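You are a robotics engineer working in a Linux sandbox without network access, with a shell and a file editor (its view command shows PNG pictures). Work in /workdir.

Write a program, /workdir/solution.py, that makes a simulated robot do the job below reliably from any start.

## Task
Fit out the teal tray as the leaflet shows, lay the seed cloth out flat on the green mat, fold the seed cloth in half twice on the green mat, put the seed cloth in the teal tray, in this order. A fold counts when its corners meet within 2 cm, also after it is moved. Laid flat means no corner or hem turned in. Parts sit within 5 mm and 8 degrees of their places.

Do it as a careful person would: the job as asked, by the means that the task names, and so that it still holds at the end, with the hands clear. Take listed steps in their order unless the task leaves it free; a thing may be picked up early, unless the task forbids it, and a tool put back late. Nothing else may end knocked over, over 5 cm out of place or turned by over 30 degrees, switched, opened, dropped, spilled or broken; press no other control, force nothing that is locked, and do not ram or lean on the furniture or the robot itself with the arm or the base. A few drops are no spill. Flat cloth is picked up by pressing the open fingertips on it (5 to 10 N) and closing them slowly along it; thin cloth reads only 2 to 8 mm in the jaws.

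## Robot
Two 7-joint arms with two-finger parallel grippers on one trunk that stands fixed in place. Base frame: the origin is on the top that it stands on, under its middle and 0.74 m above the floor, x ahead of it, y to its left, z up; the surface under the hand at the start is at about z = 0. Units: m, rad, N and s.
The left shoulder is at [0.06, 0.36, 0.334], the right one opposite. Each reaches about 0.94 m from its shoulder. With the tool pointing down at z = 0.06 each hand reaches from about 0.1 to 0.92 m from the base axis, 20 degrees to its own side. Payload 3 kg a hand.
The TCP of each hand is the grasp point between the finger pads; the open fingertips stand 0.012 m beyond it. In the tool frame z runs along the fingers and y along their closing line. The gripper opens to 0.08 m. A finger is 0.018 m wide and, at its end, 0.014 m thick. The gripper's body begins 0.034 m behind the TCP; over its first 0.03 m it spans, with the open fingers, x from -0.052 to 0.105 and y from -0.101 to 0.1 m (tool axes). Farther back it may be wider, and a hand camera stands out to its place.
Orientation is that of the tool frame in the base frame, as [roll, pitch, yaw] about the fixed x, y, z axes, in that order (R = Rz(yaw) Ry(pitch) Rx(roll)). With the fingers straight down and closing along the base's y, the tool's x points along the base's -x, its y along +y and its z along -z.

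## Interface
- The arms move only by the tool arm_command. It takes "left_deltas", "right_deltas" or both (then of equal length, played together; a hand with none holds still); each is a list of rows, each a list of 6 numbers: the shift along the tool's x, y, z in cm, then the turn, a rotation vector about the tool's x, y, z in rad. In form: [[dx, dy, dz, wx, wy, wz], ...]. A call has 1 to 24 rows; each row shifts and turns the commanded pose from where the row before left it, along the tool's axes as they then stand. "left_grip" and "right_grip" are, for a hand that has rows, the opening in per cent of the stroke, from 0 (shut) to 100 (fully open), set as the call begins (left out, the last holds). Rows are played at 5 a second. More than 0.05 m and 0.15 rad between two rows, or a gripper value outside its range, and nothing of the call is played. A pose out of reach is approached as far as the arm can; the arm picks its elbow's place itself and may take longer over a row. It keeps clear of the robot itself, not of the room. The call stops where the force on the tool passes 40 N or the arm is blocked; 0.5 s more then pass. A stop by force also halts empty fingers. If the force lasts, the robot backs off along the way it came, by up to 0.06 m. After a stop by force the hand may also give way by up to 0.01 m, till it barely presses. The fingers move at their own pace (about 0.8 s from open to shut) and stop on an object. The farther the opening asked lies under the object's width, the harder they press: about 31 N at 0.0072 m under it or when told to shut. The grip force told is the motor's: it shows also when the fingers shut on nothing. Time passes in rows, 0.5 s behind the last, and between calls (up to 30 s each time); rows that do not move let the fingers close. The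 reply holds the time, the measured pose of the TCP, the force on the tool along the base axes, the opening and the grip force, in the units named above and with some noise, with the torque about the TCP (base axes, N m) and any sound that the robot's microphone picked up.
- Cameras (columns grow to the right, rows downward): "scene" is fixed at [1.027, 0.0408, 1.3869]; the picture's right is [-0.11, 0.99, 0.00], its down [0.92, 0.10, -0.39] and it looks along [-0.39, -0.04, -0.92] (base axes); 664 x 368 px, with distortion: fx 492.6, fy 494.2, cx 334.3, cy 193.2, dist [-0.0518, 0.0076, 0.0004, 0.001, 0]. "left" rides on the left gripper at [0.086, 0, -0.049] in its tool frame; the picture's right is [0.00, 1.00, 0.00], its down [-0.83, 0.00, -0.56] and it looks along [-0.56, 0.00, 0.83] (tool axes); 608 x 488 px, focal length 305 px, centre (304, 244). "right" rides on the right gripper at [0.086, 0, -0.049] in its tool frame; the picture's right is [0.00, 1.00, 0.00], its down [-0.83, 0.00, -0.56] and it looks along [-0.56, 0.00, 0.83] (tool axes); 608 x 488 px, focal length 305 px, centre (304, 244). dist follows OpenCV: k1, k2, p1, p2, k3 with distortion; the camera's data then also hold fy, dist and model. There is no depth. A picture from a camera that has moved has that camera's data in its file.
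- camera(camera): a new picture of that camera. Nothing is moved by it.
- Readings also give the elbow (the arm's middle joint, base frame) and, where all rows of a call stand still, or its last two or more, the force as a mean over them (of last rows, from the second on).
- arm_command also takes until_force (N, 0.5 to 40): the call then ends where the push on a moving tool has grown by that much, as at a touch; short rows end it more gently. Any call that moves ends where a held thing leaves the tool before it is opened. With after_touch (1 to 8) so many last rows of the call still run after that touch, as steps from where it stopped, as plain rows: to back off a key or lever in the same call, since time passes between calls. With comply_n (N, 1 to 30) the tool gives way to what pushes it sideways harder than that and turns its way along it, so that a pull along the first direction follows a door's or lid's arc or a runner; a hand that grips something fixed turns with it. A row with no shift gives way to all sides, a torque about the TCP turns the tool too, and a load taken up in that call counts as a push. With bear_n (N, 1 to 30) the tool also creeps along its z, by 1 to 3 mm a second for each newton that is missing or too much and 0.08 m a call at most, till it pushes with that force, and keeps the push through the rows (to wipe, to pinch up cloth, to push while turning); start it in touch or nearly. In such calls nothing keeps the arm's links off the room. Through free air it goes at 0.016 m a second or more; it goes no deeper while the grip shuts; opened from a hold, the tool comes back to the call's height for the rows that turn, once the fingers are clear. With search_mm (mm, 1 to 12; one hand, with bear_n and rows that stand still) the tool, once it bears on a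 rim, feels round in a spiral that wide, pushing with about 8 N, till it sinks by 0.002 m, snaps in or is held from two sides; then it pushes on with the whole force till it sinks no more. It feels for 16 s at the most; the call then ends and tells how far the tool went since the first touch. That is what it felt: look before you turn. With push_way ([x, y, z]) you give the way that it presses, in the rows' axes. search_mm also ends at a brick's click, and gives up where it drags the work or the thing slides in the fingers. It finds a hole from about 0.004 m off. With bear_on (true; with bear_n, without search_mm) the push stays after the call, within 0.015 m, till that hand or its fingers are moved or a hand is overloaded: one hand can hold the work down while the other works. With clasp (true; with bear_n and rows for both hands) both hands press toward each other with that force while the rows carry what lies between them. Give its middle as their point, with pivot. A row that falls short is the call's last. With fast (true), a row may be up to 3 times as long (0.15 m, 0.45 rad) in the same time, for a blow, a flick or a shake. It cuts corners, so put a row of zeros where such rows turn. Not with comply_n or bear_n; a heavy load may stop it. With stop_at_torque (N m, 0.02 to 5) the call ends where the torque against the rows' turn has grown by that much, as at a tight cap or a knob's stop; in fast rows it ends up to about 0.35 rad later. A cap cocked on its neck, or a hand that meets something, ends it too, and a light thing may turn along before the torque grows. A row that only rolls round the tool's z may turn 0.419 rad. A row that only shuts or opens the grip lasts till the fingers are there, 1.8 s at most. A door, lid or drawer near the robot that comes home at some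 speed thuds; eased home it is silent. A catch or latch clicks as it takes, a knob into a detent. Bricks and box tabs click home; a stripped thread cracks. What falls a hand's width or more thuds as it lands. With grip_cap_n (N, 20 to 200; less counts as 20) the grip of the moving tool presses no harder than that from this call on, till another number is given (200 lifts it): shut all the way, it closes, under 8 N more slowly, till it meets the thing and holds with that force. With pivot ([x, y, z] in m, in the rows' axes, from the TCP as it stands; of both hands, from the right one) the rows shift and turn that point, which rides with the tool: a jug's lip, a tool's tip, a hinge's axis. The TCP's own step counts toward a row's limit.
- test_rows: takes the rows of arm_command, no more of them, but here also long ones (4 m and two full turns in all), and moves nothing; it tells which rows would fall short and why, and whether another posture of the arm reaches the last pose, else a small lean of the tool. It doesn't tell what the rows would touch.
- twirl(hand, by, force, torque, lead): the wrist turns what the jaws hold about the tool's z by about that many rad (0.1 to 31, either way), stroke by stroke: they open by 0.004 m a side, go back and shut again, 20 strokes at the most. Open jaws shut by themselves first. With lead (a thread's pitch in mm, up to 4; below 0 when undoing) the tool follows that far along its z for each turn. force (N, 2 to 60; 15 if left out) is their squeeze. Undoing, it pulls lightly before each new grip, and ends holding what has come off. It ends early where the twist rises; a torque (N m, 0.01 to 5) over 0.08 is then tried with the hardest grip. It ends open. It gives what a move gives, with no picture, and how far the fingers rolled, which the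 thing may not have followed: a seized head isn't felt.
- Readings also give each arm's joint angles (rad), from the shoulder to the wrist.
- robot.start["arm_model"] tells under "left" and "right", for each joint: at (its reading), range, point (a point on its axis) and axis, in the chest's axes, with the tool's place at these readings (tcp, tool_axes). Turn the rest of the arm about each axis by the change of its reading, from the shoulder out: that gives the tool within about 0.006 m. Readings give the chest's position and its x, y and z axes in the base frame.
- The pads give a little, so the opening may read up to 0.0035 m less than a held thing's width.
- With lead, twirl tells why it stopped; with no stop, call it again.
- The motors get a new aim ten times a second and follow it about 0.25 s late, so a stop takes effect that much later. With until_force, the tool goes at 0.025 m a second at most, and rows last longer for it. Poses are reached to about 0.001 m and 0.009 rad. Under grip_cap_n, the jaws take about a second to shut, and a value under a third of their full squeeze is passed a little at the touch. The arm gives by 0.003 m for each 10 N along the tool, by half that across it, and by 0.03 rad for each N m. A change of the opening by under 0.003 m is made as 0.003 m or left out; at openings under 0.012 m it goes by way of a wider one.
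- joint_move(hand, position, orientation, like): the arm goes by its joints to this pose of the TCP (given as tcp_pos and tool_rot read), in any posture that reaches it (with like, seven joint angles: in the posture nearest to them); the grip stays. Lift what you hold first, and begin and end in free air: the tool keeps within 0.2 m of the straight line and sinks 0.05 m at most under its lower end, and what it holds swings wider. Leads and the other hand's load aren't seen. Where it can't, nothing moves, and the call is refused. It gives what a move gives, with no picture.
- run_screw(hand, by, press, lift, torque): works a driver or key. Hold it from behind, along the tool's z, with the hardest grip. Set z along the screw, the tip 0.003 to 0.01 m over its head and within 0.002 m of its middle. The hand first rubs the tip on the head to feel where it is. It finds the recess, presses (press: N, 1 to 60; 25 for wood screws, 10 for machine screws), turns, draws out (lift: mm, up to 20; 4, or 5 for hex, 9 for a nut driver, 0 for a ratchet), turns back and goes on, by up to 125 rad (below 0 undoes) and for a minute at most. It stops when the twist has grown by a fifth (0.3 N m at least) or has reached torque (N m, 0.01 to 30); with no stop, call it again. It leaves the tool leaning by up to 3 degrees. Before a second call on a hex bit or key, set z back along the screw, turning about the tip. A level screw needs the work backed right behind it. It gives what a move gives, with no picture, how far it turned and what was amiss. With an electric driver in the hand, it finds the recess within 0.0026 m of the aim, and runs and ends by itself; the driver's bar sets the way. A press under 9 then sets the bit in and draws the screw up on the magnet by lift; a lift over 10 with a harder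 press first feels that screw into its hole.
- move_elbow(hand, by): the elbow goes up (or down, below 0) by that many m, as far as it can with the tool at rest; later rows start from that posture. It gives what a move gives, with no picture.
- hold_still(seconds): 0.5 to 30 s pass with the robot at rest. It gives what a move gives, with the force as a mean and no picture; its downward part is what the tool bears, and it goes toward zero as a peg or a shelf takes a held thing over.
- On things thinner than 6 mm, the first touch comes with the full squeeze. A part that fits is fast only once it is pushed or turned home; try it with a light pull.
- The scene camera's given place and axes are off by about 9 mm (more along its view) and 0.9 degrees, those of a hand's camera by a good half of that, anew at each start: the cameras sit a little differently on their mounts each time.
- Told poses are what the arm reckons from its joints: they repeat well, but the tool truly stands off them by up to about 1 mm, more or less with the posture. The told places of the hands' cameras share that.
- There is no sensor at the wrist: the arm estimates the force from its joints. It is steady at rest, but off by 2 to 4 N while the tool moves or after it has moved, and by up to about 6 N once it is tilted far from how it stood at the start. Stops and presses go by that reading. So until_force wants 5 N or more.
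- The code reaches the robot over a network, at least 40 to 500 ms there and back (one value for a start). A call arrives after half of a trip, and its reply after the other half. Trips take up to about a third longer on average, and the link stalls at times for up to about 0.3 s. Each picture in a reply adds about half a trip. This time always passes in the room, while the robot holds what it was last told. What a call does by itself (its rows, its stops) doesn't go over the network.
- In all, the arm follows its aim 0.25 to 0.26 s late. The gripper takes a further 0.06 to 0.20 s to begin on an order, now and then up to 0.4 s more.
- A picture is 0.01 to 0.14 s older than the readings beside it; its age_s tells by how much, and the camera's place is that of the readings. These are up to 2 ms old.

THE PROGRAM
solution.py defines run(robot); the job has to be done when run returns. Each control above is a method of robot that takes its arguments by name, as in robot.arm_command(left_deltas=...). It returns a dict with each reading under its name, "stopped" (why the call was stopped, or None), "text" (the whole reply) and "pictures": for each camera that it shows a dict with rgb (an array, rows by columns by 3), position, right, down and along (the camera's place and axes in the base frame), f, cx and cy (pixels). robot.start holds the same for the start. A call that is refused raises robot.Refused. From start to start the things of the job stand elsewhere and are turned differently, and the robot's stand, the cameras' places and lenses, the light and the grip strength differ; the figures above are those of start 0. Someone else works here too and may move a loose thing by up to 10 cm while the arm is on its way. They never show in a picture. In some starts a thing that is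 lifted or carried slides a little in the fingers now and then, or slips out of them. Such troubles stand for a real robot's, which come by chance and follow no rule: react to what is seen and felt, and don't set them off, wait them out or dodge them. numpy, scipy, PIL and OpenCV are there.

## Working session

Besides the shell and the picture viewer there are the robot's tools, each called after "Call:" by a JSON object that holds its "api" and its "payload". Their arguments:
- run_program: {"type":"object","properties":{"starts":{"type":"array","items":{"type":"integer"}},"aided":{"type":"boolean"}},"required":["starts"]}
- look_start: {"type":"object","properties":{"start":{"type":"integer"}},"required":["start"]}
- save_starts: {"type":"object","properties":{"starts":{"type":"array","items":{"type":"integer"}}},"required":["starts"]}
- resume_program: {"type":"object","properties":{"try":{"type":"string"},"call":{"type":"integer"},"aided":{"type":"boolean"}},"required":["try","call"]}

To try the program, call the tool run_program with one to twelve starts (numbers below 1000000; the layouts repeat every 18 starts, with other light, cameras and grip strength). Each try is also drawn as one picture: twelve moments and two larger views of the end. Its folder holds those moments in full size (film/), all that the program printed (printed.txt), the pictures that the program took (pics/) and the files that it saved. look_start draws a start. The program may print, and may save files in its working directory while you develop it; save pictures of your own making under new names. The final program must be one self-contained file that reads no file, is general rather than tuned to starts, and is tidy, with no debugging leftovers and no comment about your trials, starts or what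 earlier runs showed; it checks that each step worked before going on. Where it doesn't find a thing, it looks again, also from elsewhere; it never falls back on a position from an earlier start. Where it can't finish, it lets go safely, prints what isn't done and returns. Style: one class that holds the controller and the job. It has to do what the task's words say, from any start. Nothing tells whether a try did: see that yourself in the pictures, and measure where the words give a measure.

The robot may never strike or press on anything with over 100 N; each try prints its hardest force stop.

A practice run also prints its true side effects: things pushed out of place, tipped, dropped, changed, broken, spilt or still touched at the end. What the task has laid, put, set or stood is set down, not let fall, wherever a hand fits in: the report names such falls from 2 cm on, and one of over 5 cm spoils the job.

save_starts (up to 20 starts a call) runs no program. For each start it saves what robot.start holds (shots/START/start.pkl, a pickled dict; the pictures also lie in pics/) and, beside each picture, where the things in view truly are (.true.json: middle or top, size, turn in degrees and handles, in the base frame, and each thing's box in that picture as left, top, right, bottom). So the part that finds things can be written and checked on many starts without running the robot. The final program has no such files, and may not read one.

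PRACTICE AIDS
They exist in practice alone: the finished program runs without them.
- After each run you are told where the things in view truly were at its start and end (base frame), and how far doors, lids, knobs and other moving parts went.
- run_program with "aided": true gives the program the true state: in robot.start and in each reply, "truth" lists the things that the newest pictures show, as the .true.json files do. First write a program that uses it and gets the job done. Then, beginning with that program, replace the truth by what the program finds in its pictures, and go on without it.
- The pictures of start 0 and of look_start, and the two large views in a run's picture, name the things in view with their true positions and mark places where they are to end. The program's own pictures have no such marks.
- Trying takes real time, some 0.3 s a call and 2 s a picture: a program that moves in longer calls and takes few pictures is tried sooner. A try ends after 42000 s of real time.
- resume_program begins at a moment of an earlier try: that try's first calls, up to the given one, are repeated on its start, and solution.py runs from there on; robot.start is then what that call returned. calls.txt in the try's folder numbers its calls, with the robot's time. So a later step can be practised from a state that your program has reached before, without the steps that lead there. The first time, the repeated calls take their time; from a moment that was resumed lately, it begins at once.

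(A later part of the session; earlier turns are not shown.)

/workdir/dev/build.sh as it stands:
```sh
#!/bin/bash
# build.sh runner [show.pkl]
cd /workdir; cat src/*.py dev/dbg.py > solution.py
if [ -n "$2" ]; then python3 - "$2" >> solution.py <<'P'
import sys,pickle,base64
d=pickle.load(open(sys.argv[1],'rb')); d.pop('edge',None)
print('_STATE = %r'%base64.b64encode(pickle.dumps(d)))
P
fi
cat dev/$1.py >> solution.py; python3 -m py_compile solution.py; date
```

```bash
cd /workdir && cat src/d_cloth_vision.py && cat dev/dbg.py
```

```text
# ---------------------------------------------------------------- the cloth

def pale_mask(rgb):
    """Cream cloth and paper, as against the grey table, the mat, wood and the tray."""
    red, blue = chroma(rgb, 1.0)
    bright = cv2.GaussianBlur(rgb, (0, 0), 1.0).min(-1) > 232
    return (bright | ((blue - red > 0.07) & (blue - red < 0.34))) & (red < 0.08)


def locate_leaflet(views, mat):
    """The line of the leaflet's foot, as its outward normal and its distance along that, or None."""
    grid = table_grid(mat[:2] + [-0.36, -0.26], mat[:2] + [-0.08, 0.26], 0.002)
    falls = []
    for view in views:
        light = hide_fingers(view, np.log(cv2.GaussianBlur(view.rgb[..., 0], (0, 0), 1.0) + 4))
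        light = sample(light, project(view, at(grid, 0.0)), np.nan)
        falls.append(np.clip((light[:-4] - light[4:]) / 0.15, -1, 1))
    fall = np.nan_to_num(np.fmin.reduce(falls))
    points = grid[2:-2]
    off_mat_edge = np.abs((points - mat[:2]) @ way(mat[2]) + mat[3] / 2) > 0.007
    points, fall = points[(fall > 0.3) & off_mat_edge], fall[(fall > 0.3) & off_mat_edge]
    lines = []
    for angle in np.radians(np.arange(-35, 35.1, 0.5)):
        votes = np.convolve(np.histogram(points @ way(angle), 250, (0.1, 0.6), weights=fall)[0], np.ones(4), "same")
        lines.append((votes.max(), angle, 0.104 + 0.002 * votes.argmax()))
    votes, angle, depth = max(lines)
    return SimpleNamespace(normal=way(angle), depth=depth) if votes > 200 else None


def cloth_outline(views, mat, leaflet, beyond=None):
    """The outline of the cloth on the table, anticlockwise in 2 mm steps, or None.

    With beyond, a point and a direction, only the part that lies ahead of that point counts.
    """
    grid = table_grid(mat[:2] - [0.26, 0.32], mat[:2] + [0.22, 0.32], 0.001)
    on_mat = np.abs((grid - mat[:2]) @ turned(mat[2])[:2, :2]).max(-1) < mat[3] / 2 - 0.003
    maps = []
    for view in views:
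        pixels = project(view, at(grid, 0.002))
        smooth = cv2.GaussianBlur(view.rgb, (0, 0), 0.7)
        redness = hide_fingers(view, (smooth[..., 0] + 4) / (smooth[..., 1] + 4))
        over_mat = np.clip((sample(redness, pixels, np.nan) - 0.80) / 0.24, 0, 1)
        over_table = sample(hide_fingers(view, pale_mask(view.rgb)), pixels, np.nan)
        maps.append(np.where(on_mat, over_mat, over_table))
    maps = np.array(maps)
    cloth = (np.nan_to_num(maps, nan=1.0).min(0) > 0.5) & np.isfinite(maps).any(0)
    if leaflet is not None:
        cloth &= grid @ leaflet.normal > leaflet.depth + 0.004
    if beyond is not None:
        cloth &= (grid - beyond[0]) @ beyond[1] > 0
    cloth = cv2.morphologyEx(cloth.astype(np.uint8), cv2.MORPH_CLOSE, np.ones((3, 3)))
    cloth = cv2.morphologyEx(cloth, cv2.MORPH_OPEN, np.ones((4, 4)), anchor=(1, 1))
    count, labels = cv2.connectedComponents(cloth)
    if count < 2:
        return None
    edge = contour_of(labels == 1 + np.bincount(labels[on_mat], minlength=count)[1:].argmax(), grid)
    if abs(area_of(edge)) < 0.002:
        return None
    edge = edge if area_of(edge) > 0 else edge[::-1]
    edge = np.mean([np.roll(edge, k, 0) for k in (-1, 0, 1)], 0)
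    run = np.append(0, np.cumsum(np.linalg.norm(np.roll(edge, -1, 0) - edge, axis=1)))
    steps = np.linspace(0, run[-1], round(run[-1] / 0.002), endpoint=False)
    return np.column_stack([np.interp(steps, run, np.append(edge[:, k], edge[0, k])) for k in (0, 1)])


def inner_angles(edge, span):
    ahead, behind = np.roll(edge, -span, 0) - edge, np.roll(edge, span, 0) - edge
    return np.degrees(np.arctan2(cross(ahead, behind), (ahead * behind).sum(1)) % (2 * np.pi))


def cloth_tips(edge):
    """The outline's pointed places, each with how much it looks like a free corner of the cloth."""
    fine, coarse = inner_angles(edge, 8), inner_angles(edge, 17)
    mean = 0.6 * fine + 0.4 * coarse
    lowest = np.min([np.roll(mean, k) for k in range(-9, 10)], 0)
    tips = []
    for k in np.flatnonzero((mean <= lowest) & (mean < 158)):
        inward = unit(unit(edge[(k + 14) % len(edge)] - edge[k]) + unit(edge[k - 14] - edge[k]))
        square = np.exp(-((fine[k] - 96) / 16) ** 2 - ((coarse[k] - 92) / 13) ** 2)
        sharp = 0.45 / (1 + np.exp((min(fine[k], coarse[k]) - 100) / 8))
        tips.append(SimpleNamespace(index=k, point=edge[k], inward=inward, angle=mean[k],
                                    corner=max(square, sharp, 0.03)))
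    return tips


def hem_between(edge, a, b):
    """How far the outline strays from the straight line between two of its tips."""
    if (b.index - a.index) % len(edge) > len(edge) / 2:
        a, b = b, a
    part = np.roll(edge, -a.index, 0)[:(b.index - a.index) % len(edge) + 1]
    return np.abs(cross(unit(b.point - a.point), part - a.point)).max()




def four_corners(edge):
    """The corners of a roughly rectangular outline, anticlockwise."""
    turn = np.radians(cv2.minAreaRect(edge.astype(np.float32))[2])
    return np.array([edge[np.argmax(edge @ way(turn + (k + 0.5) * np.pi / 2))] for k in range(4)])


def shape_of(edge):
    """An outline as a quadrangle: its sides, its bluntest corner and its deepest dent."""
    corners = four_corners(edge)
    sides = np.roll(corners, -1, 0) - corners
    inside = np.min([cross(unit(side), edge - corner) for corner, side in zip(corners, sides)], 0)
    angles = inner_angles(edge, 8)[[np.argmin(np.linalg.norm(edge - corner, axis=1)) for corner in corners]]
    return SimpleNamespace(corners=corners, sides=np.linalg.norm(sides, axis=1), bluntest=angles.max(),
                           dent=inside.max(), bulge=-inside.min(), area=area_of(edge) / CLOTH ** 2)


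def lies_flat(edge):
    shape = shape_of(edge)
    return shape.area > 0.94 and shape.sides.min() > 0.94 * CLOTH and shape.bluntest < 120 and shape.dent < 0.012


def end_of(corners, direction):
    """The two corners that lie farthest in a direction, the left one first."""
    pair = corners[np.argsort(corners @ direction)[2:]]
    return pair[np.argsort(-pair @ left_of(direction))]


def chord(edge, point, direction):
    """How far the cloth reaches from a point of its outline, up to 6 cm."""
    polygon = edge.astype(np.float32)
    return next((d for d in np.arange(0.008, 0.06, 0.002)
                 if cv2.pointPolygonTest(polygon, tuple(map(float, point + d * direction)), False) < 0), 0.06)


def pair_worth(edge, a, b, held):
    """How much stretching the cloth between two tips promises, given where it was last let go.

    The best is two neighbouring corners, the next best a corner and a far point of its hem. The
    tip that trailed last is a corner, and the line to it from a single held point a diagonal.
    """
    span = np.linalg.norm(a.point - b.point)
    if not 0.13 < span < 1.07 * CLOTH:
        return 0.0
    corner, was_held, aside = [a.corner, b.corner], [False, False], 1.0
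    if len(held):
        away = np.linalg.norm(edge - held[0], axis=1) if len(held) == 1 else np.abs(cross(unit(held[0] - held[1]), edge - held[1]))
        for k, tip in enumerate((a, b)):
            trailing = np.clip(1 - (away.max() - away[tip.index]) / 0.06, 0, 1)
            was_held[k] = away[tip.index] < 0.045
            corner[k] = 0.6 * corner[k] if was_held[k] else max(corner[k], 0.9 * trailing * (tip.angle < 125))
        if len(held) == 1:
            axis = unit(edge[away.argmax()] - held[0])
            aside = np.clip(max(abs(cross(axis, tip.point - held[0])) for tip in (a, b)) / 0.08, 0.1, 1)
    straight = np.exp(-(hem_between(edge, a, b) / 0.018) ** 2)
    neighbours = corner[0] * corner[1] * np.exp(-((span - CLOTH) / 0.05) ** 2)
    worth = min(span / CLOTH, 1) * (0.25 + max(corner)) * (0.55 + 0.45 * straight) + neighbours + 0.3 * min(corner)
    return worth * aside * (0.3 if all(was_held) else 1.0)

import pickle, time
_T0 = time.time()
_N = [0]
def LOG(tag, job, hands=HANDS):
    s = job.state
    print('%6.1f %-9s' % (s['time'], tag), *['%s %s F%s w%.1f g%.0f |' % (h[0], np.round(np.array(s[h + '_tcp_pos']) * 1000).astype(int), np.round(job.force(h)).astype(int), job.width(h) * 1000, s[h + '_grasp_force']) for h in hands], (s['stopped'] or '')[:110], 'rt%d' % (time.time() - _T0), file=open('log.txt', 'a'))
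GIVE_UP = 2; ROUNDS = 7
def NOTE(*a, **k):
    print(*a, file=open('log.txt', 'a'), **k)
_move = SproutingTrayJob.move
def move(self, paths, **k):
    goal = {h: np.atleast_2d(p)[-1].copy() for h, p in paths.items()}
    r = _move(self, paths, **k)
    for h in paths:
        off = np.linalg.norm((self.measured(h) - goal[h])[:3])
        if (r or off > 0.008) and 'until_force' not in k and 'bear_n' not in k:
            NOTE('%6.1f SHORT' % self.state['time'], h, np.round(goal[h], 3), 'off %.0f' % (off * 1000), np.round(self.state[h + '_joint angles'], 2), self.state[h + '_elbow'], (r or '')[:150])
    return r
SproutingTrayJob.move = move
_unw = SproutingTrayJob.unwind
def unwind(self):
    e = {h: np.array(self.state[h + '_joint angles']) for h in HANDS}
    _unw(self)
    for h in HANDS:
        if abs(e[h][2]) > 0.55: NOTE('   unwind', h, np.round(e[h], 2), np.round(self.state[h + '_joint angles'], 2), np.round(1000 * (self.measured(h) - self.aim[h])))
SproutingTrayJob.unwind = unwind
_look = SproutingTrayJob.look
def look(self, hand):
    cam = self.robot.camera
    class R:
        def camera(_, camera):
            r = cam(camera=camera); self._truth = r.get('truth'); return r
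    robot, self.robot = self.robot, R()
    try: v = _look(self, hand)
    finally: self.robot = robot
    self._views = getattr(self, '_views', [])[-3:] + [v]
    return v
SproutingTrayJob.look = look
def TRUE(job, name='seed cloth'):
    return [t for t in (getattr(job, '_truth', None) or []) if t['name'] == name]
def SHOW(job, edge, poses={}, text='', dy=0):
    _N[0] += 1
    lo = job.mat[:2] - [0.23, 0.25 - dy]
    grid = table_grid(lo, job.mat[:2] + [0.23, 0.25 + dy], 0.001)
    a, b = [sample(v.rgb, project(v, at(grid, 0.002))) for v in job._views[-2:]]
    im = np.clip(np.where(grid[..., 1:] > job.mat[1], a, b), 0, 255).astype(np.uint8)
    px = lambda p: (int(round((p[1] - lo[1]) * 1000)), int(round((p[0] - lo[0]) * 1000)))
    if edge is not None:
        for p in edge[::2]: cv2.circle(im, px(p), 0, (0, 0, 255), -1)
        for t in cloth_tips(edge):
            cv2.putText(im, '%d %.1f' % (t.angle, t.corner), px(t.point), 0, 0.4, (0, 0, 160), 1)
        text += ' area %.2f' % (area_of(edge) / CLOTH ** 2)
        sh = shape_of(edge); NOTE('   shape', np.round(sh.sides * 1000), 'blunt %.0f dent %.0f bulge %.0f' % (sh.bluntest, sh.dent * 1000, sh.bulge * 1000))
    for h, p in poses.items():
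        d = tool_axes(p)[:2, 1] * 0.022
        cv2.line(im, px(p[:2] - d), px(p[:2] + d), (255, 0, 0) if h == 'left' else (255, 0, 255), 2)
        cv2.line(im, px(p[:2]), px(p[:2] + tool_axes(p)[:2, 0] * 0.05), (255, 0, 0) if h == 'left' else (255, 0, 255), 1)
    tr = TRUE(job)
    for t in tr:
        for k, c in enumerate(t['own_corners']): cv2.circle(im, px(c), 4, (255, 120, 0), 2)
        text += ' open %.2f' % t['lies_open']
        NOTE('   corners', np.round(np.array(t['own_corners']) * 1000).astype(int).tolist(), t['lies_open'], t['top_z'])
    cv2.putText(im, '%d %s' % (_N[0], text), (3, 452), 0, 0.7, (255, 255, 0), 2)
    cv2.imwrite('show_%02d.png' % _N[0], im[..., ::-1])
    pickle.dump(dict(edge=edge, truth=tr, mat=job.mat, leaflet=job.leaflet, gains=job.gains, mounts=job.mounts, tray=job.tray, poses=poses, aim=job.aim), open('show_%02d.pkl' % _N[0], 'wb'))
    NOTE('show', _N[0], text)
def RESUME(robot):
    import base64
    d = pickle.loads(base64.b64decode(_STATE))
    job = SproutingTrayJob.__new__(SproutingTrayJob)
    st = robot.hold_still(seconds=0.5)
    job.__init__(SimpleNamespace(start=st)); job.robot = robot
    for k in ('mat', 'leaflet', 'gains', 'mounts', 'tray', 'aim'): setattr(job, k, d[k])
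    job.aim = {h: job.measured(h) for h in HANDS}
    job._truth = d['truth']
    return job
_S = [0]
def SNAP(job, tag, cams=HANDS):
    _S[0] += 1
    ims = []
    for c in cams:
        r = job.robot.camera(camera=c)
        if r.get('truth'): job._truth = r['truth']
        im = np.array(r['pictures'][c]['rgb'])
        im = im[130:450, 104:504] if c != 'scene' else cv2.resize(im, (577, 320))
        ims.append(im)
    im = np.ascontiguousarray(np.hstack(ims)[..., ::-1])
    cv2.putText(im, '%d %s' % (_S[0], tag), (3, 310), 0, 0.6, (0, 0, 255), 2)
    cv2.imwrite('snap_%02d.png' % _S[0], im)
    for t in TRUE(job): NOTE('   snap', _S[0], tag, np.round(np.array(t['own_corners']) * 1000).astype(int).tolist(), t['lies_open'], t['top_z'])
def CORNERS(job):
    return np.array(TRUE(job)[0]['own_corners'])[:, :2]
def TRUE_TRAY(job):
    for st in (job._truth or []), (job.robot.start.get('truth') or []):
        for t in st:
            if t['name'] == 'teal tray' and 'centre' in t:
                yaw = np.radians(t['yaw'] - 90); job.tray = pose(np.array(t['centre'][:2]) + 0.007 * way(yaw), 0.0155, yaw); return
def TRAYERR(job):
    tt = [t for t in TRUE(job, 'teal tray') if 'top' in t]
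    NOTE('   tray', np.round(job.tray[:2] * 1000, 1), '%.1f' % np.degrees(job.tray[3]), *[(t['top'], t['yaw']) for t in tt])
def PARTS(job):
    NOTE('%6.1f round' % job.state['time'], 'board', None if job.board is None else np.round(job.board[:4], 3), 'rt%d' % (time.time() - _T0))
    if job.tray is not None: TRAYERR(job)
    for l in job.laths: NOTE('     lath', np.round(l[:3] * 1000), np.round(np.degrees(l[3:])), None if job.tray is None else slot_of(l, job.tray))
```

```bash
cd /workdir && dev/build.sh r_parts && cat src/c_parts_vision.py
```

```text
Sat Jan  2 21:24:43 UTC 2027
# ---------------------------------------------------------------- the tray and its parts
# A thing's place is [x, y, z, yaw, pitch, roll] of its middle; a label's is that of its plate.

FIXED = 1e-5


def tealness(view):
    red, blue = chroma(view.rgb, 0.8)
    return hide_fingers(view, ramp(red - blue, 0.15, 0.6))


def yellowness(view):
    red, blue = chroma(view.rgb, 0.8)
    return hide_fingers(view, np.clip(blue, 0.15, 0.6) * ramp(red, 0.1, 0.02))


def brownness(view):
    red, blue = chroma(view.rgb, 0.8)
    return hide_fingers(view, ramp(blue - red, 0.2, 0.36))


def whiteness(view):
    logs = np.log(cv2.GaussianBlur(view.rgb, (0, 0), 0.7) + 4)
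    return cv2.morphologyEx(2 * logs.min(-1) - logs.max(-1), cv2.MORPH_CLOSE, np.ones((9, 9)))


def mean_map(views, images, grid, z):
    """What the views show, on average, on a level plane."""
    maps = np.array([sample(image, project(view, at(grid, z)), np.nan) for view, image in zip(views, images)])
    return (np.nansum(maps, 0) / np.maximum(np.isfinite(maps).sum(0), 1)).astype(np.float32)


def covered(cells, yaw, size, pitch):
    return ramp(size[:2] / 2 - np.abs(cells @ turned(yaw)[:2, :2]), -pitch / 2, pitch / 2).prod(-1).astype(np.float32)


def find_box(maps, grid, size, degrees):
    """The rectangle that holds most in one of some level maps ({z: map}): its mean there, and its place."""
    pitch = grid[1, 0, 0] - grid[0, 0, 0]
    reach = np.ceil(np.hypot(*size[:2]) / 2 / pitch) * pitch
    cells = table_grid((-reach, -reach), (reach + pitch / 2,) * 2, pitch)
    found = []
    for yaw in np.radians(np.arange(-degrees, degrees, 3)):
        kernel = covered(cells, yaw, size, pitch)
        for z, level in maps.items():
            scores = cv2.filter2D(level, -1, kernel / kernel.sum(), borderType=cv2.BORDER_CONSTANT)
            found.append((scores.max(), pose(grid.reshape(-1, 2)[scores.argmax()], z, yaw)))
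    return max(found, key=lambda option: option[0])


def box_edges(eye, size, inset=0.003, middle=(0.0, 0.0, 0.0), tops_only=False):
    """Points, tangents and outward ways along the edges that make a box's outline, in its thing's axes."""
    parts = [np.zeros((3, 0, 3))]
    for i, a, b in product(range(3), (-1, 1), (-1, 1)):
        along, first, second = np.roll(np.eye(3), -i, 0) * [[1], [a], [b]]
        shows = [(eye - middle) @ normal > size @ np.abs(normal) / 2 for normal in (first, second)]
        if shows[0] != shows[1] and size[i] > 2 * inset and (not tops_only or (first + second)[2] > 0):
            steps = np.linspace(-1, 1, int(np.clip(size[i] / 0.004, 6, 30)))[:, None] * (size[i] / 2 - inset)
            parts.append(np.broadcast_arrays(middle + steps * along + (first + second) * size / 2, along, first + second))
    return np.concatenate(parts, 1)


def fit_thing(edges_from, views, images, guess, slack, reaches, least):
    """The place at which a thing's outline fits the pictures, and the share of it that fits."""
    place = guess = np.array(guess, float)
    for reach in reaches:
        edges = [edges_from((view.place - place[:3]) @ turned(*place[3:])) for view in views]

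        def model(trial):
            axes = turned(*trial[3:]).T
            return [(view, points @ axes + trial[:3], *(ways @ axes)) for view, (points, *ways) in zip(views, edges)]

        place, share = fit_edges(model, place, guess, slack, images, reach, least)
    return place, share


def fit_tray(views, guess):
    return fit_thing(lambda eye: box_edges(eye, TRAY, 0.02, tops_only=True), views, [tealness(view) for view in views],
                     guess, [0.01, 0.01, FIXED, 0.05, FIXED, FIXED], (14, 6, 3, 2), 0.15)


def fit_lath(views, images, guess, slack, reaches=(10, 5, 3, 2), size=LATH):
    return fit_thing(lambda eye: box_edges(eye, size), views, images, guess, slack, reaches, 0.05)


def fit_label(view, guess, slack, sunk):
    """Fit the label, of whose pointed stake so much is out of sight."""
    def edges_from(eye):
        edges = np.concatenate([box_edges(eye, PLATE), box_edges(eye, STAKE, 0.002, (0.0, 0.0, STAKE[2] / 2 - PLATE_HEIGHT))], 1)
        aside, up = np.abs(edges[0, :, 1]), edges[0, :, 2] + PLATE_HEIGHT
        joint = (np.abs(up - STAKE[2]) < 0.001) & (aside < STAKE[1] / 2 + 0.001)
        edges[0, up < 0.001, 1] *= 0.3
        return edges[:, ~joint & (np.abs(up - 0.004) > 0.003) & (up > sunk - 0.001)]

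    return fit_thing(edges_from, [view], [whiteness(view)], guess, slack, (14, 7, 4, 2), 0.15)


def locate_tray(views, grid):
    """The tray's place, or None."""
    votes = [np.where(yellowness(view) > 0.3, np.nan, 2 * ramp(tealness(view), 0.2, 0.5) - 1) for view in views]
    score, guess = find_box({TRAY[2] / 2: mean_map(views, votes, grid, 0.025)}, grid, TRAY, 45)
    place, share = fit_tray(views, guess)
    return place if score > 0.15 and share > 0.4 else None


def locate_pocket(view, tray):
    """The middle of the pocket's dark slot, or None if it is not about where the tray has it."""
    cells = table_grid((-0.0065, -0.0125), (0.0065, 0.0125), 0.00025)
    spots = tray[:2] + (POCKET + cells) @ turned(tray[3])[:2, :2].T
    green = sample(np.ascontiguousarray(view.rgb[..., 1]), project(view, at(spots, POCKET_THROAT)))
    light = cv2.blur(green, (57, 11))[5:-5, 28:-28]
    if light.min() > 0.6 * np.median(green):
        return None
    return spots[5:-5, 28:-28].reshape(-1, 2)[light.argmin()]


def locate_board(views, grid):
    """The place of the board that the parts come on, or None."""
    images = [brownness(view) for view in views]
    score, guess = find_box({BOARD[2] / 2: mean_map(views, images, grid, BOARD[2])}, grid, BOARD, 90)
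    place, _ = fit_thing(lambda eye: box_edges(eye, BOARD, 0.01), views, images, guess,
                         [0.005, 0.005, FIXED, 0.03, FIXED, FIXED], (8, 3), 0.2)
    return place if score > 0.5 else None


def locate_laths(views, grid, allowed, seats):
    """The places of up to four laths, the clearest first; seats are places where they may well be."""
    images = [yellowness(view) for view in views]
    maps = {z: allowed * mean_map(views, [ramp(image, 0.3, 0.45) for image in images], grid, z) for z in (0.008, 0.022, 0.036)}
    laths = []
    for _ in range(4):
        score, guess = find_box(maps, grid, LATH, 90)
        if score < 0.22:
            break
        fits = [fit_lath(views, images, seat, [0.003, 0.003, 0.002, 0.02, 0.02, 0.1], (5, 3, 2))
                for seat in seats if np.linalg.norm((seat - guess)[:2]) < 0.02]
        if not fits or fits[0][1] < 0.5:
            fits += [fit_lath(views, images, [*guess[:5], roll], [0.01, 0.01, 0.008, 0.05, 0.06, 0.3])
                     for roll in (0.0, -0.7, 0.7, np.pi / 2)]
        place, share = max(fits, key=lambda fit: fit[1] - 0.06 * abs(np.sin(fit[0][5])))
        if share > 0.3:
            place[2] = max(place[2] + 0.001, np.abs(turned(*place[3:])[2, 1:]) @ LATH[1:] / 2)
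            laths.append(np.append(place[:5], wrap(place[5], np.pi)))
        left = 1 - covered(grid - guess[:2], guess[3], LATH + 0.022, 0.004)
        maps = {z: level * left for z, level in maps.items()}
    return laths


def lath_ends(lath):
    return lath[:3] + np.outer([-1, 1], turned(*lath[3:])[:, 0]) * LATH[0] / 2


def slot_of(lath, tray):
    """The slot that a lath sits in, or None."""
    ends = (lath_ends(lath) - at(tray, TRAY_FLOOR + LATH[2] / 2)) @ turned(tray[3])
    slot = min(SLOTS, key=lambda across: abs(across - ends[:, 1].mean()))
    seated = np.abs(ends[:, 1] - slot).max() < 0.004 and abs(ends[:, 0].mean()) < 0.008 and ends[:, 2].max() < 0.007
    return slot if seated and abs(lath[5]) < 0.5 else None
```

Call:
{"api": "run_program", "payload": {"starts": [1,3,5,6,10,17,2,8], "aided": true}}

```text
start 1: the program ran to its end; ended at 565 s after 298 calls; force stops 0; side effects: none; picture: runs/034_start1/film.png
truly, at the start (base frame, m): teal tray middle [0.537, 0.33, 0.016], turned 84.0 degrees; bamboo lath middle [0.475, -0.436, 0.006], turned -90.0 degrees; bamboo lath middle [0.56, -0.337, 0.022], turned 90.0 degrees; bamboo lath middle [0.56, -0.283, 0.022], turned 90.0 degrees; bamboo lath middle [0.457, -0.2, 0.01], turned 90.0 degrees; white seed label middle [0.391, -0.28, 0.049], turned 90.0 degrees; seed cloth middle [0.449, -0.056, 0.022], its own corners [[0.538, -0.081, 0.011], [0.474, -0.035, 0.001], [0.375, -0.03, 0.001], [0.477, -0.103, 0.001]], 15% lying open; green mat top [0.51, 0.005, 0.0], turned 90.0 degrees; teal tray top [0.544, 0.33, 0.016], turned 84.0 degrees; parts board middle [0.53, -0.31, 0.014], turned 90.0 degrees
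truly, at the end (base frame, m): teal tray middle [0.536, 0.327, 0.016], turned 85.0 degrees; bamboo lath middle [0.533, 0.248, 0.01], turned -95.0 degrees; bamboo lath middle [0.538, 0.299, 0.01], turned -95.0 degrees; bamboo lath middle [0.547, 0.404, 0.01], turned 85.0 degrees; bamboo lath middle [0.542, 0.351, 0.01], turned 85.0 degrees; white seed label middle [0.391, -0.28, 0.049], turned 90.0 degrees; seed cloth middle [0.449, -0.056, 0.022], its own corners [[0.538, -0.081, 0.011], [0.474, -0.035, 0.001], [0.375, -0.03, 0.001], [0.477, -0.103, 0.001]], 15% lying open; green mat top [0.51, 0.005, 0.0], turned 90.0 degrees; teal tray top [0.543, 0.326, 0.016], turned 85.0 degrees; parts board middle [0.53, -0.31, 0.014], turned 90.0 degrees
the laths are not all in their slots

start 3: the program ran to its end; ended at 410 s after 248 calls; force stops 0; side effects: none; picture: runs/034_start3/film.png
truly, at the start (base frame, m): teal tray middle [0.552, 0.326, 0.016], turned 78.0 degrees; bamboo lath middle [0.406, -0.376, 0.018], turned 65.0 degrees; bamboo lath middle [0.549, -0.34, 0.022], turned 79.0 degrees; bamboo lath middle [0.559, -0.287, 0.022], turned 79.0 degrees; bamboo lath middle [0.586, -0.208, 0.015], turned -88.0 degrees; white seed label middle [0.393, -0.252, 0.049], turned 79.0 degrees; seed cloth middle [0.453, -0.013, 0.026], its own corners [[0.55, 0.013, 0.021], [0.487, 0.009, 0.001], [0.355, -0.012, 0.001], [0.481, -0.047, 0.016]], 15% lying open; green mat top [0.51, 0.005, 0.0], turned 90.0 degrees; teal tray top [0.559, 0.324, 0.016], turned 78.0 degrees; parts board middle [0.524, -0.308, 0.014], turned 79.0 degrees
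truly, at the end (base frame, m): 
the laths are not all in their slots

start 5: the program ran to its end; ended at 418 s after 252 calls; force stops 0; side effects: none; picture: runs/034_start5/film.png
truly, at the start (base frame, m): teal tray middle [0.509, 0.225, 0.016], turned 83.0 degrees; bamboo lath middle [0.424, -0.535, 0.011], turned 61.0 degrees; bamboo lath middle [0.519, -0.441, 0.022], turned 84.0 degrees; bamboo lath middle [0.525, -0.387, 0.022], turned 84.0 degrees; bamboo lath middle [0.422, -0.312, 0.019], turned -98.0 degrees; white seed label middle [0.357, -0.366, 0.049], turned 84.0 degrees; seed cloth middle [0.474, -0.092, 0.021], its own corners [[0.575, -0.084, 0.012], [0.502, -0.07, 0.001], [0.387, -0.08, 0.001], [0.489, -0.13, 0.001]], 17% lying open; green mat top [0.51, -0.095, 0.0], turned 90.0 degrees; teal tray top [0.515, 0.224, 0.016], turned 83.0 degrees; parts board middle [0.492, -0.411, 0.014], turned 84.0 degrees
truly, at the end (base frame, m): teal tray middle [0.509, 0.226, 0.016], turned 83.0 degrees; bamboo lath middle [0.504, 0.149, 0.01], turned -97.0 degrees; bamboo lath middle [0.512, 0.2, 0.01], turned -97.0 degrees; bamboo lath middle [0.519, 0.252, 0.01], turned -97.0 degrees; bamboo lath middle [0.525, 0.303, 0.01], turned 83.0 degrees; white seed label middle [0.395, 0.24, 0.053], turned 83.0 degrees; seed cloth middle [0.474, -0.092, 0.021], its own corners [[0.575, -0.084, 0.012], [0.502, -0.07, 0.001], [0.387, -0.08, 0.001], [0.489, -0.13, 0.001]], 17% lying open; green mat top [0.51, -0.095, 0.0], turned 90.0 degrees; teal tray top [0.515, 0.225, 0.016], turned 83.0 degrees; parts board middle [0.492, -0.411, 0.014], turned 84.0 degrees

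start 6: the program ran to its end; ended at 351 s after 218 calls; force stops 0; side effects: none; picture: runs/034_start6/film.png
truly, at the start (base frame, m): teal tray middle [0.542, 0.334, 0.016], turned 89.0 degrees; bamboo lath middle [0.52, -0.45, 0.011], turned 40.0 degrees; bamboo lath middle [0.563, -0.325, 0.022], turned 94.0 degrees; bamboo lath middle [0.559, -0.271, 0.022], turned 94.0 degrees; bamboo lath middle [0.582, -0.175, 0.011], turned 85.0 degrees; white seed label middle [0.391, -0.279, 0.049], turned 94.0 degrees; seed cloth middle [0.52, 0.046, 0.025], its own corners [[0.619, 0.007, 0.027], [0.556, 0.053, 0.001], [0.426, 0.064, 0.001], [0.55, 0.011, 0.037]], 15% lying open; teal tray top [0.549, 0.334, 0.016], turned 89.0 degrees; parts board middle [0.531, -0.3, 0.014], turned 94.0 degrees
truly, at the end (base frame, m): teal tray middle [0.541, 0.333, 0.016], turned 90.0 degrees; bamboo lath middle [0.548, 0.307, 0.01], turned 90.0 degrees; bamboo lath middle [0.547, 0.255, 0.01], turned -91.0 degrees; bamboo lath middle [0.548, 0.359, 0.01], turned -90.0 degrees; bamboo lath middle [0.548, 0.411, 0.01], turned 89.0 degrees; white seed label middle [0.427, 0.333, 0.053], turned 90.0 degrees; seed cloth middle [0.52, 0.046, 0.025], its own corners [[0.619, 0.007, 0.027], [0.556, 0.053, 0.001], [0.426, 0.064, 0.001], [0.55, 0.011, 0.037]], 15% lying open; green mat top [0.51, 0.005, 0.0], turned 90.0 degrees; teal tray top [0.548, 0.333, 0.016], turned 90.0 degrees; parts board middle [0.531, -0.3, 0.014], turned 94.0 degrees

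start 10: the program ran to its end; ended at 402 s after 217 calls; force stops 0; side effects: none; picture: runs/034_start10/film.png
truly, at the start (base frame, m): teal tray middle [0.533, 0.38, 0.016], turned 90.0 degrees; bamboo lath middle [0.497, -0.38, 0.006], turned -90.0 degrees; bamboo lath middle [0.56, -0.287, 0.022], turned 90.0 degrees; bamboo lath middle [0.56, -0.233, 0.022], turned 90.0 degrees; bamboo lath middle [0.326, -0.303, 0.006], turned -13.0 degrees; white seed label middle [0.391, -0.23, 0.049], turned 90.0 degrees; seed cloth middle [0.478, 0.079, 0.027], its own corners [[0.579, 0.058, 0.011], [0.503, 0.089, 0.001], [0.398, 0.093, 0.001], [0.481, 0.034, 0.029]], 14% lying open; teal tray top [0.54, 0.38, 0.016], turned 90.0 degrees; parts board middle [0.53, -0.26, 0.014], turned 90.0 degrees
truly, at the end (base frame, m): teal tray middle [0.533, 0.381, 0.016], turned 90.0 degrees; bamboo lath middle [0.54, 0.303, 0.01], turned 89.0 degrees; bamboo lath middle [0.539, 0.408, 0.01], turned -90.0 degrees; bamboo lath middle [0.54, 0.459, 0.01], turned 90.0 degrees; bamboo lath middle [0.539, 0.356, 0.01], turned 89.0 degrees; white seed label middle [0.419, 0.381, 0.053], turned 90.0 degrees; seed cloth middle [0.478, 0.079, 0.027], its own corners [[0.579, 0.058, 0.011], [0.503, 0.089, 0.001], [0.398, 0.093, 0.001], [0.481, 0.034, 0.029]], 14% lying open; green mat top [0.51, 0.055, 0.0], turned 90.0 degrees; teal tray top [0.54, 0.381, 0.016], turned 90.0 degrees; parts board middle [0.53, -0.26, 0.014], turned 90.0 degrees

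start 17: the program ran to its end; ended at 340 s after 205 calls; force stops 0; side effects: none; picture: runs/034_start17/film.png
truly, at the start (base frame, m): teal tray middle [0.522, 0.37, 0.016], turned 86.0 degrees; bamboo lath middle [0.461, -0.39, 0.012], turned -86.0 degrees; bamboo lath middle [0.539, -0.297, 0.022], turned 95.0 degrees; bamboo lath middle [0.535, -0.243, 0.022], turned 95.0 degrees; bamboo lath middle [0.529, -0.156, 0.006], turned -85.0 degrees; white seed label middle [0.366, -0.255, 0.049], turned 95.0 degrees; seed cloth middle [0.513, 0.03, 0.025], its own corners [[0.621, 0.017, 0.031], [0.548, 0.04, 0.001], [0.424, 0.037, 0.001], [0.541, 0.002, 0.033]], 15% lying open; green mat top [0.51, 0.055, 0.0], turned 90.0 degrees; teal tray top [0.529, 0.37, 0.016], turned 86.0 degrees; parts board middle [0.507, -0.273, 0.014], turned 95.0 degrees; leaflet middle [0.189, 0.063, 0.133], turned 84.0 degrees
truly, at the end (base frame, m): teal tray middle [0.522, 0.369, 0.016], turned 87.0 degrees; bamboo lath middle [0.526, 0.342, 0.01], turned 86.0 degrees; bamboo lath middle [0.523, 0.29, 0.01], turned 86.0 degrees; bamboo lath middle [0.534, 0.446, 0.01], turned 86.0 degrees; bamboo lath middle [0.53, 0.394, 0.01], turned -94.0 degrees; white seed label middle [0.408, 0.375, 0.053], turned 87.0 degrees; seed cloth middle [0.513, 0.03, 0.025], its own corners [[0.621, 0.017, 0.031], [0.548, 0.04, 0.001], [0.424, 0.037, 0.001], [0.541, 0.002, 0.033]], 15% lying open; green mat top [0.51, 0.055, 0.0], turned 90.0 degrees; teal tray top [0.529, 0.368, 0.016], turned 87.0 degrees; parts board middle [0.507, -0.273, 0.014], turned 95.0 degrees

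start 2: the program ran to its end; ended at 390 s after 203 calls; force stops 0; side effects: none; picture: runs/034_start2/film.png
truly, at the start (base frame, m): teal tray middle [0.536, 0.38, 0.016], turned 88.0 degrees; bamboo lath middle [0.459, -0.391, 0.006], turned -82.0 degrees; bamboo lath middle [0.56, -0.287, 0.022], turned 90.0 degrees; bamboo lath middle [0.56, -0.233, 0.022], turned 90.0 degrees; bamboo lath middle [0.537, -0.169, 0.022], turned -90.0 degrees; white seed label middle [0.391, -0.23, 0.049], turned 90.0 degrees; seed cloth middle [0.506, 0.066, 0.024], its own corners [[0.611, 0.073, 0.005], [0.519, 0.092, 0.001], [0.425, 0.088, 0.001], [0.503, 0.024, 0.001]], 16% lying open; green mat top [0.51, 0.055, 0.0], turned 90.0 degrees; teal tray top [0.542, 0.38, 0.016], turned 88.0 degrees; parts board middle [0.53, -0.26, 0.014], turned 90.0 degrees
truly, at the end (base frame, m): teal tray middle [0.535, 0.38, 0.016], turned 88.0 degrees; bamboo lath middle [0.541, 0.301, 0.01], turned -92.0 degrees; bamboo lath middle [0.541, 0.355, 0.01], turned 88.0 degrees; bamboo lath middle [0.544, 0.458, 0.01], turned 88.0 degrees; bamboo lath middle [0.542, 0.406, 0.01], turned 88.0 degrees; white seed label middle [0.422, 0.383, 0.053], turned 88.0 degrees; seed cloth middle [0.506, 0.066, 0.024], its own corners [[0.611, 0.073, 0.005], [0.519, 0.092, 0.001], [0.425, 0.088, 0.001], [0.503, 0.024, 0.001]], 16% lying open; green mat top [0.51, 0.055, 0.0], turned 90.0 degrees; teal tray top [0.542, 0.38, 0.016], turned 88.0 degrees; parts board middle [0.53, -0.261, 0.014], turned 90.0 degrees

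start 8: the program ran to its end; ended at 420 s after 242 calls; force stops 0; side effects: none; picture: runs/034_start8/film.png
truly, at the start (base frame, m): teal tray middle [0.53, 0.331, 0.016], turned 84.0 degrees; bamboo lath middle [0.58, -0.466, 0.016], turned 148.0 degrees; bamboo lath middle [0.547, -0.345, 0.022], turned 94.0 degrees; bamboo lath middle [0.543, -0.291, 0.022], turned 94.0 degrees; bamboo lath middle [0.599, -0.211, 0.016], turned 101.0 degrees; white seed label middle [0.374, -0.3, 0.049], turned 94.0 degrees; seed cloth middle [0.433, 0.049, 0.026], its own corners [[0.541, 0.042, 0.011], [0.457, 0.052, 0.002], [0.346, 0.091, 0.001], [0.447, 0.005, 0.024]], 15% lying open; green mat top [0.51, 0.005, 0.0], turned 90.0 degrees; teal tray top [0.537, 0.33, 0.016], turned 84.0 degrees; parts board middle [0.515, -0.32, 0.014], turned 94.0 degrees; leaflet middle [0.196, -0.021, 0.133], turned 81.0 degrees
truly, at the end (base frame, m): teal tray middle [0.53, 0.332, 0.016], turned 84.0 degrees; bamboo lath middle [0.532, 0.305, 0.01], turned -96.0 degrees; bamboo lath middle [0.539, 0.358, 0.01], turned -96.0 degrees; bamboo lath middle [0.545, 0.409, 0.01], turned -96.0 degrees; bamboo lath middle [0.527, 0.254, 0.01], turned 84.0 degrees; white seed label middle [0.416, 0.344, 0.053], turned 81.0 degrees; seed cloth middle [0.433, 0.049, 0.026], its own corners [[0.541, 0.042, 0.011], [0.457, 0.052, 0.002], [0.346, 0.091, 0.001], [0.447, 0.005, 0.024]], 15% lying open; green mat top [0.51, 0.005, 0.0], turned 90.0 degrees; teal tray top [0.537, 0.332, 0.016], turned 84.0 degrees; parts board middle [0.515, -0.32, 0.014], turned 94.0 degrees
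```

```bash
cd /workdir; for s in 1 3; do echo == $s; cut -c1-210 runs/034_start$s/log.txt | grep -v '^     lath' | tail -70; done
```

```text
== 1
   tray [544.8 329.7] -5.3 ([0.544, 0.33, 0.016], 84.0)
   in hand [ 42.2   0.4 -10.    9.3   5.5  -0. ] 0.79 -9.7
   stayed [ 0.1  1.7 17.2] 0.56
 249.0 lowered   l [504 359  20] F[0 0 4] w23.6 g21 | stopped in row 10 (left hand): the force on the tool changed by as much as was asked; the commanded pose now l rt240
   short -0.2
   unwind right [ 0.84 -0.27 -0.76  2.43 -0.27  1.12 -0.14] [ 0.06 -0.2  -0.    2.44 -0.08  1.08 -0.3 ] [ 0.  0. -0. -0.  3. -1.]
 267.7 round board [ 0.531 -0.31   0.     0.003] rt260
   tray [542.6 328. ] -5.5 ([0.544, 0.329, 0.016], 85.0)
   hover right [-0.4  2.3 -2.2] 0.46 bite 9.0 open 46 s 0
 291.2 lowered   r [ 560 -334   29] F[-2  0  1] w46.0 g0 |  rt276
 292.7 shut      r [ 560 -334   29] F[-2  0  1] w23.2 g21 |  rt278
 295.5 SHORT right [ 0.56  -0.335  0.098  0.002 -0.001  0.   ] off 1 [ 0.3   0.3  -0.23  2.4   0.15  0.46 -0.06] [0.228, -0.3281, 0.612] stopped in row 3 (right hand): the held thing left the tool; the commande
TROUBLE what was held slipped from the fingers
 308.6 round board [ 0.529 -0.309  0.004  0.006] rt296
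   tray [542.2 327.2] -5.2 ([0.544, 0.329, 0.016], 85.0)
   hover right [-1.3 -0.1 -1.7] 0.6 bite 9.0 open 46 s 0
 332.0 lowered   r [ 558 -336   28] F[-2 -1  1] w45.6 g0 |  rt311
 333.5 shut      r [ 558 -336   28] F[-2 -1  1] w23.6 g21 |  rt312
 336.2 lifted    r [ 558 -336   97] F[-2  1 -2] w23.6 g21 |  rt316
   stage [0.555 0.079 0.006 0.    0.    0.   ] [0.555 0.079 0.015 0.    0.    0.   ]
 338.3 SHORT right [0.555 0.079 0.115 0.    0.    0.   ] off 302 [ 0.72  0.18 -0.43  2.33  0.11  0.66  0.2 ] [0.1801, -0.302, 0.6319] stopped in row 7 (right hand): the held thing left the tool; the commanded p
TROUBLE what was held slipped from the fingers
   unwind right [ 0.94 -0.06 -0.65  2.17 -0.11  0.94 -2.45] [ 0.48 -0.04 -0.2   2.17 -0.08  0.94 -2.47] [-0.  1. -0. -2.  2. -2.]
 353.6 round board [ 0.529 -0.308  0.004  0.006] rt335
   tray [542.  327.5] -5.3 ([0.544, 0.329, 0.016], 85.0)
   hover right [ 5.2  0.1 -1.5] 0.62 bite 12.0 open 46 s 0
 375.7 lowered   r [ 563 -279   31] F[-2  0  1] w46.0 g0 |  rt349
 377.2 shut      r [ 563 -279   31] F[-2  0  1] w12.2 g21 |  rt351
 379.9 lifted    r [ 564 -280   99] F[-2 -1 -3] w12.2 g21 |  rt355
   stage [0.555 0.079 0.006 0.    0.    0.   ] [0.555 0.079 0.015 0.    0.    0.   ]
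 387.7 lowered   r [555  97  20] F[-1 -1 -1] w12.2 g22 |  rt364
   hover left [-2.5  0.   6.4] 0.74 bite 9.0 open 46 s 40
 412.0 lowered   l [510  76  16] F[-2  1  3] w46.0 g0 |  rt380
 413.4 shut      l [510  76  17] F[-2  1  3] w23.6 g21 |  rt381
 416.1 lifted    l [510  77  85] F[ 1  0 -1] w23.6 g21 |  rt384
   tray [544.6 327.9] -5.3 ([0.544, 0.329, 0.016], 85.0)
   in hand [ 42.5   0.2 -10.8   4.3   4.7  -0. ] 0.79 -10.5
   stayed [  0.1   1.2 -18.8] 0.51
 431.6 lowered   l [500 304  29] F[ 0 -1  1] w23.6 g21 | stopped in row 3 (left hand): the force on the tool changed by as much as was asked; the commanded pose now li rt404
   short 8.4
   tray [544.3 329.3] -5.2 ([0.543, 0.329, 0.016], 85.0)
   in hand [ 42.7   0.2 -10.6   3.2   6.7  -0. ] 0.71 -10.5
   stayed [ -0.   -0.1 -14.7] 0.6
 446.9 lowered   l [498 307  39] F[0 0 2] w23.2 g21 | stopped in row 2 (left hand): the force on the tool changed by as much as was asked; the commanded pose now li rt422
   short 18.3
   tray [544.6 329.3] -5.2 ([0.543, 0.329, 0.016], 85.0)
   in hand [ 41.8   0.3 -16.1   2.2 143.1  -0. ] 1.0 -10.5
   stayed [3.  1.2 1.1] 0.58
 461.7 lowered   l [498 307  20] F[0 0 2] w23.2 g21 | stopped in row 10 (left hand): the force on the tool changed by as much as was asked; the commanded pose now l rt440
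   short -0.4
   unwind right [ 0.58 -0.28 -0.59  2.5  -0.39  0.92 -1.31] [ 0.31 -0.25 -0.33  2.51 -0.3   0.89 -1.39] [-0. -0. -0.  2. -0.  2.]
 479.2 round board [ 0.529 -0.309  0.004  0.005] rt458
   tray [542.4 328.2] -5.5 ([0.543, 0.329, 0.016], 85.0)
   hover right [-0.2 -0.  -0.9] 0.88 bite 2.5 open 46 s 15
 502.2 lowered   r [ 461 -436   21] F[-2  0  0] w46.0 g0 |  rt471
 503.7 shut      r [ 461 -436   21] F[0 0 0] w23.2 g21 |  rt473
 506.4 lifted    r [ 461 -435   90] F[-2  2 -1] w23.2 g21 |  rt476
   stage [0.555 0.079 0.006 0.    0.    0.   ] [0.54  0.079 0.021 0.    0.    0.   ]
 515.4 lowered   r [540  80  21] F[-1  0  3] w23.2 g20 | stopped in row 5 (right hand): the force on the tool changed by as much as was asked; the commanded pose now l rt485
   hover left [3.3 0.5 1.2] 0.8 bite 9.0 open 46 s 40
 536.2 lowered   l [516  80  13] F[1 0 1] w46.0 g0 |  rt499
 537.7 shut      l [515  80  14] F[1 0 1] w23.6 g21 |  rt500
 540.4 lifted    l [516  81  81] F[0 0 0] w23.6 g21 |  rt503
   tray [544.4 329. ] -5.2 ([0.543, 0.329, 0.016], 85.0)
   in hand [42.7  0.3 -8.2  9.1  6.9 -0. ] 0.79 -9.0
   stayed [-0.7  1.5  1.2] 0.9
 554.3 lowered   l [494 257  17] F[1 1 3] w23.6 g21 | stopped in row 10 (left hand): the force on the tool changed by as much as was asked; the commanded pose now l rt520
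   short -0.5
TROUBLE the laths are not all in their slots
{'name': 'white seed label', 'centre': [0.391, -0.28, 0.049], 'size': [0.056, 0.002, 0.082], 'yaw': 90.0, 'tilt': 2, 'foot_top_z': [0.008, 0.09]}
== 3
   tray [557.9 327.3] -12.8 ([0.559, 0.326, 0.016], 77.0)
   hover right [-3.2 -2.1  7.9] 0.59 bite 9.0 open 46 s 0
 118.4 lowered   r [ 555 -285   35] F[-1 -1  1] w46.0 g0 |  rt119
 120.1 shut      r [ 555 -285   35] F[-1 -1  1] w22.9 g27 |  rt121
 122.3 lifted    r [ 554 -285  103] F[ 0 -1 -2] w22.9 g28 |  rt123
   stage [0.556 0.111 0.006 0.    0.    0.   ] [0.556 0.111 0.017 0.    0.    0.   ]
 129.6 lowered   r [555 113  19] F[ 0 -1  3] w22.9 g28 |  rt130
   hover left [ 4.2  1.  -1.9] 0.6 bite 9.0 open 46 s 40
 148.6 lowered   l [520 112  24] F[0 1 0] w46.0 g0 | stopped in row 2 (left hand): the force on the tool changed by as much as was asked; the commanded pose now li rt144
TROUBLE a lath could not be taken
   unwind right [ 1.03 -0.31 -0.78  2.36 -0.25  1.22  0.02] [ 0.22 -0.21 -0.    2.36 -0.04  1.19 -0.16] [ 0. -0.  0. -3.  4. -5.]
 163.0 round board [ 0.526 -0.305 -0.    -0.182] rt160
   tray [557.8 327.7] -12.7 ([0.559, 0.326, 0.016], 77.0)
   hover left [-0.4 -0.9  4.6] 0.63 bite 9.0 open 46 s 40
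 182.5 lowered   l [588 133  18] F[0 2 1] w46.0 g0 |  rt173
 183.7 shut      l [588 133  18] F[0 2 1] w23.1 g28 |  rt174
 185.9 lifted    l [587 132  85] F[ 0  1 -3] w23.1 g28 |  rt176
   tray [558.2 327.1] -12.6 ([0.559, 0.326, 0.016], 77.0)
   in hand [ 39.7   0.4 -13.3  -1.3  70.1  -0. ] 0.96 -9.0
   stayed [0.  0.1 3.6] 1.0
 197.7 lowered   l [523 360  22] F[-2  1  4] w23.1 g28 | stopped in row 11 (left hand): the force on the tool changed by as much as was asked; the commanded pose now l rt191
   short 1.7
 209.3 round board [ 0.526 -0.306  0.001 -0.18 ] rt206
   tray [557.7 327.4] -12.8 ([0.559, 0.326, 0.016], 77.0)
   hover right [-3.8  0.1  9.6] 0.78 bite 9.0 open 46 s -15
 230.9 lowered   r [ 417 -379   27] F[ 0 -1  2] w46.0 g0 |  rt222
 232.1 shut      r [ 417 -379   27] F[ 0 -1  2] w23.1 g28 |  rt223
 234.6 lifted    r [ 417 -379   96] F[ 1 -1 -2] w23.1 g28 |  rt226
   stage [0.556 0.111 0.006 0.    0.    0.   ] [0.571 0.111 0.015 0.    0.    0.   ]
 243.0 lowered   r [571 112  15] F[ 1 -1  3] w23.1 g28 |  rt235
   hover left [2.9 0.9 6.3] 0.6 bite 9.0 open 46 s 40
 262.6 lowered   l [599 112  15] F[0 2 0] w46.0 g0 |  rt249
 264.3 shut      l [599 112  15] F[0 2 1] w23.1 g27 |  rt250
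 266.5 lifted    l [599 112  83] F[ 0  1 -2] w23.1 g28 |  rt252
   tray [558.4 326.9] -12.5 ([0.559, 0.326, 0.016], 77.0)
   in hand [39.8  0.3 -9.2 -1.8 16.8  0. ] 0.96 -9.4
   stayed [0.2 1.1 0.1] 0.63
 282.2 lowered   l [514 310  19] F[ 1 -1  0] w23.1 g28 | stopped in row 10 (left hand): the force on the tool changed by as much as was asked; the commanded pose now l rt272
   short 0.4
   unwind left [ 0.77 -0.26 -0.72  2.44 -0.26  1.11 -0.17] [ 0.05 -0.2  -0.02  2.44 -0.08  1.08 -0.32] [-0. -0. -0.  1.  2.  1.]
 297.7 round board [ 0.525 -0.306  0.004 -0.178] rt290
   tray [557.8 327.4] -12.7 ([0.559, 0.326, 0.016], 77.0)
   hover right [ -3.1   0.7 -23.3] 0.38 bite 6.0 open 46 s 0
 318.3 lowered   r [ 549 -338   29] F[0 0 2] w46.0 g0 |  rt303
 320.0 shut      r [ 549 -338   29] F[0 0 2] w23.1 g28 |  rt305
 322.2 lifted    r [ 549 -338   96] F[ 1 -2 -1] w23.1 g27 |  rt308
   stage [0.556 0.111 0.006 0.    0.    0.   ] [0.556 0.111 0.015 0.    0.    0.   ]
 324.2 SHORT right [0.556 0.111 0.115 0.    0.    0.   ] off 362 [ 0.34  0.13 -0.11  2.39  0.01  0.62  0.39] [0.1769, -0.328, 0.6371] stopped in row 6 (right hand): the held thing left the tool; the commanded p
TROUBLE what was held slipped from the fingers
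 332.0 round board [ 0.525 -0.304  0.004 -0.185] rt321
   tray [557.7 327.6] -12.7 ([0.559, 0.326, 0.016], 77.0)
   hover left [ 0.6 -0.4  1.9] 0.69 bite 9.0 open 39 s 40
 350.8 lowered   l [513 310  23] F[1 1 2] w38.7 g0 |  rt334
 352.0 shut      l [513 310  23] F[1 1 2] w22.9 g28 |  rt335
 354.2 lifted    l [513 311  92] F[ 2  0 -2] w22.9 g28 |  rt337
   tray [558.4 327. ] -12.5 ([0.559, 0.326, 0.016], 77.0)
   in hand [ 40.4   0.5 -10.8   0.7 -28.1   0. ] 0.8 -9.0
   stayed [ 0.1  0.6 -2.7] 1.0
 365.1 lowered   l [512 310  23] F[0 0 1] w22.9 g28 | stopped in row 11 (left hand): the force on the tool changed by as much as was asked; the commanded pose now l rt350
   short 1.2
 376.2 round board [ 0.525 -0.305  0.004 -0.184] rt365
   tray [557.9 327.4] -12.8 ([0.559, 0.326, 0.016], 77.0)
   hover right [-6.6  2.1 -1. ] 0.52 bite 6.0 open 46 s 0
 396.6 lowered   r [ 543 -290   30] F[ 0 -2  2] w45.5 g0 |  rt378
 397.9 shut      r [ 543 -289   30] F[ 0 -1  2] w23.1 g28 |  rt379
 400.1 lifted    r [ 542 -290   98] F[ 1 -1  0] w23.1 g28 |  rt382
   stage [0.556 0.111 0.006 0.    0.    0.   ] [0.556 0.111 0.015 0.    0.    0.   ]
 402.0 SHORT right [0.556 0.111 0.115 0.    0.    0.   ] off 276 [ 0.78  0.2  -0.39  2.3   0.11  0.66  0.44] [0.1789, -0.2857, 0.6289] stopped in row 7 (right hand): the held thing left the tool; the commanded 
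TROUBLE what was held slipped from the fingers
TROUBLE the laths are not all in their slots
```

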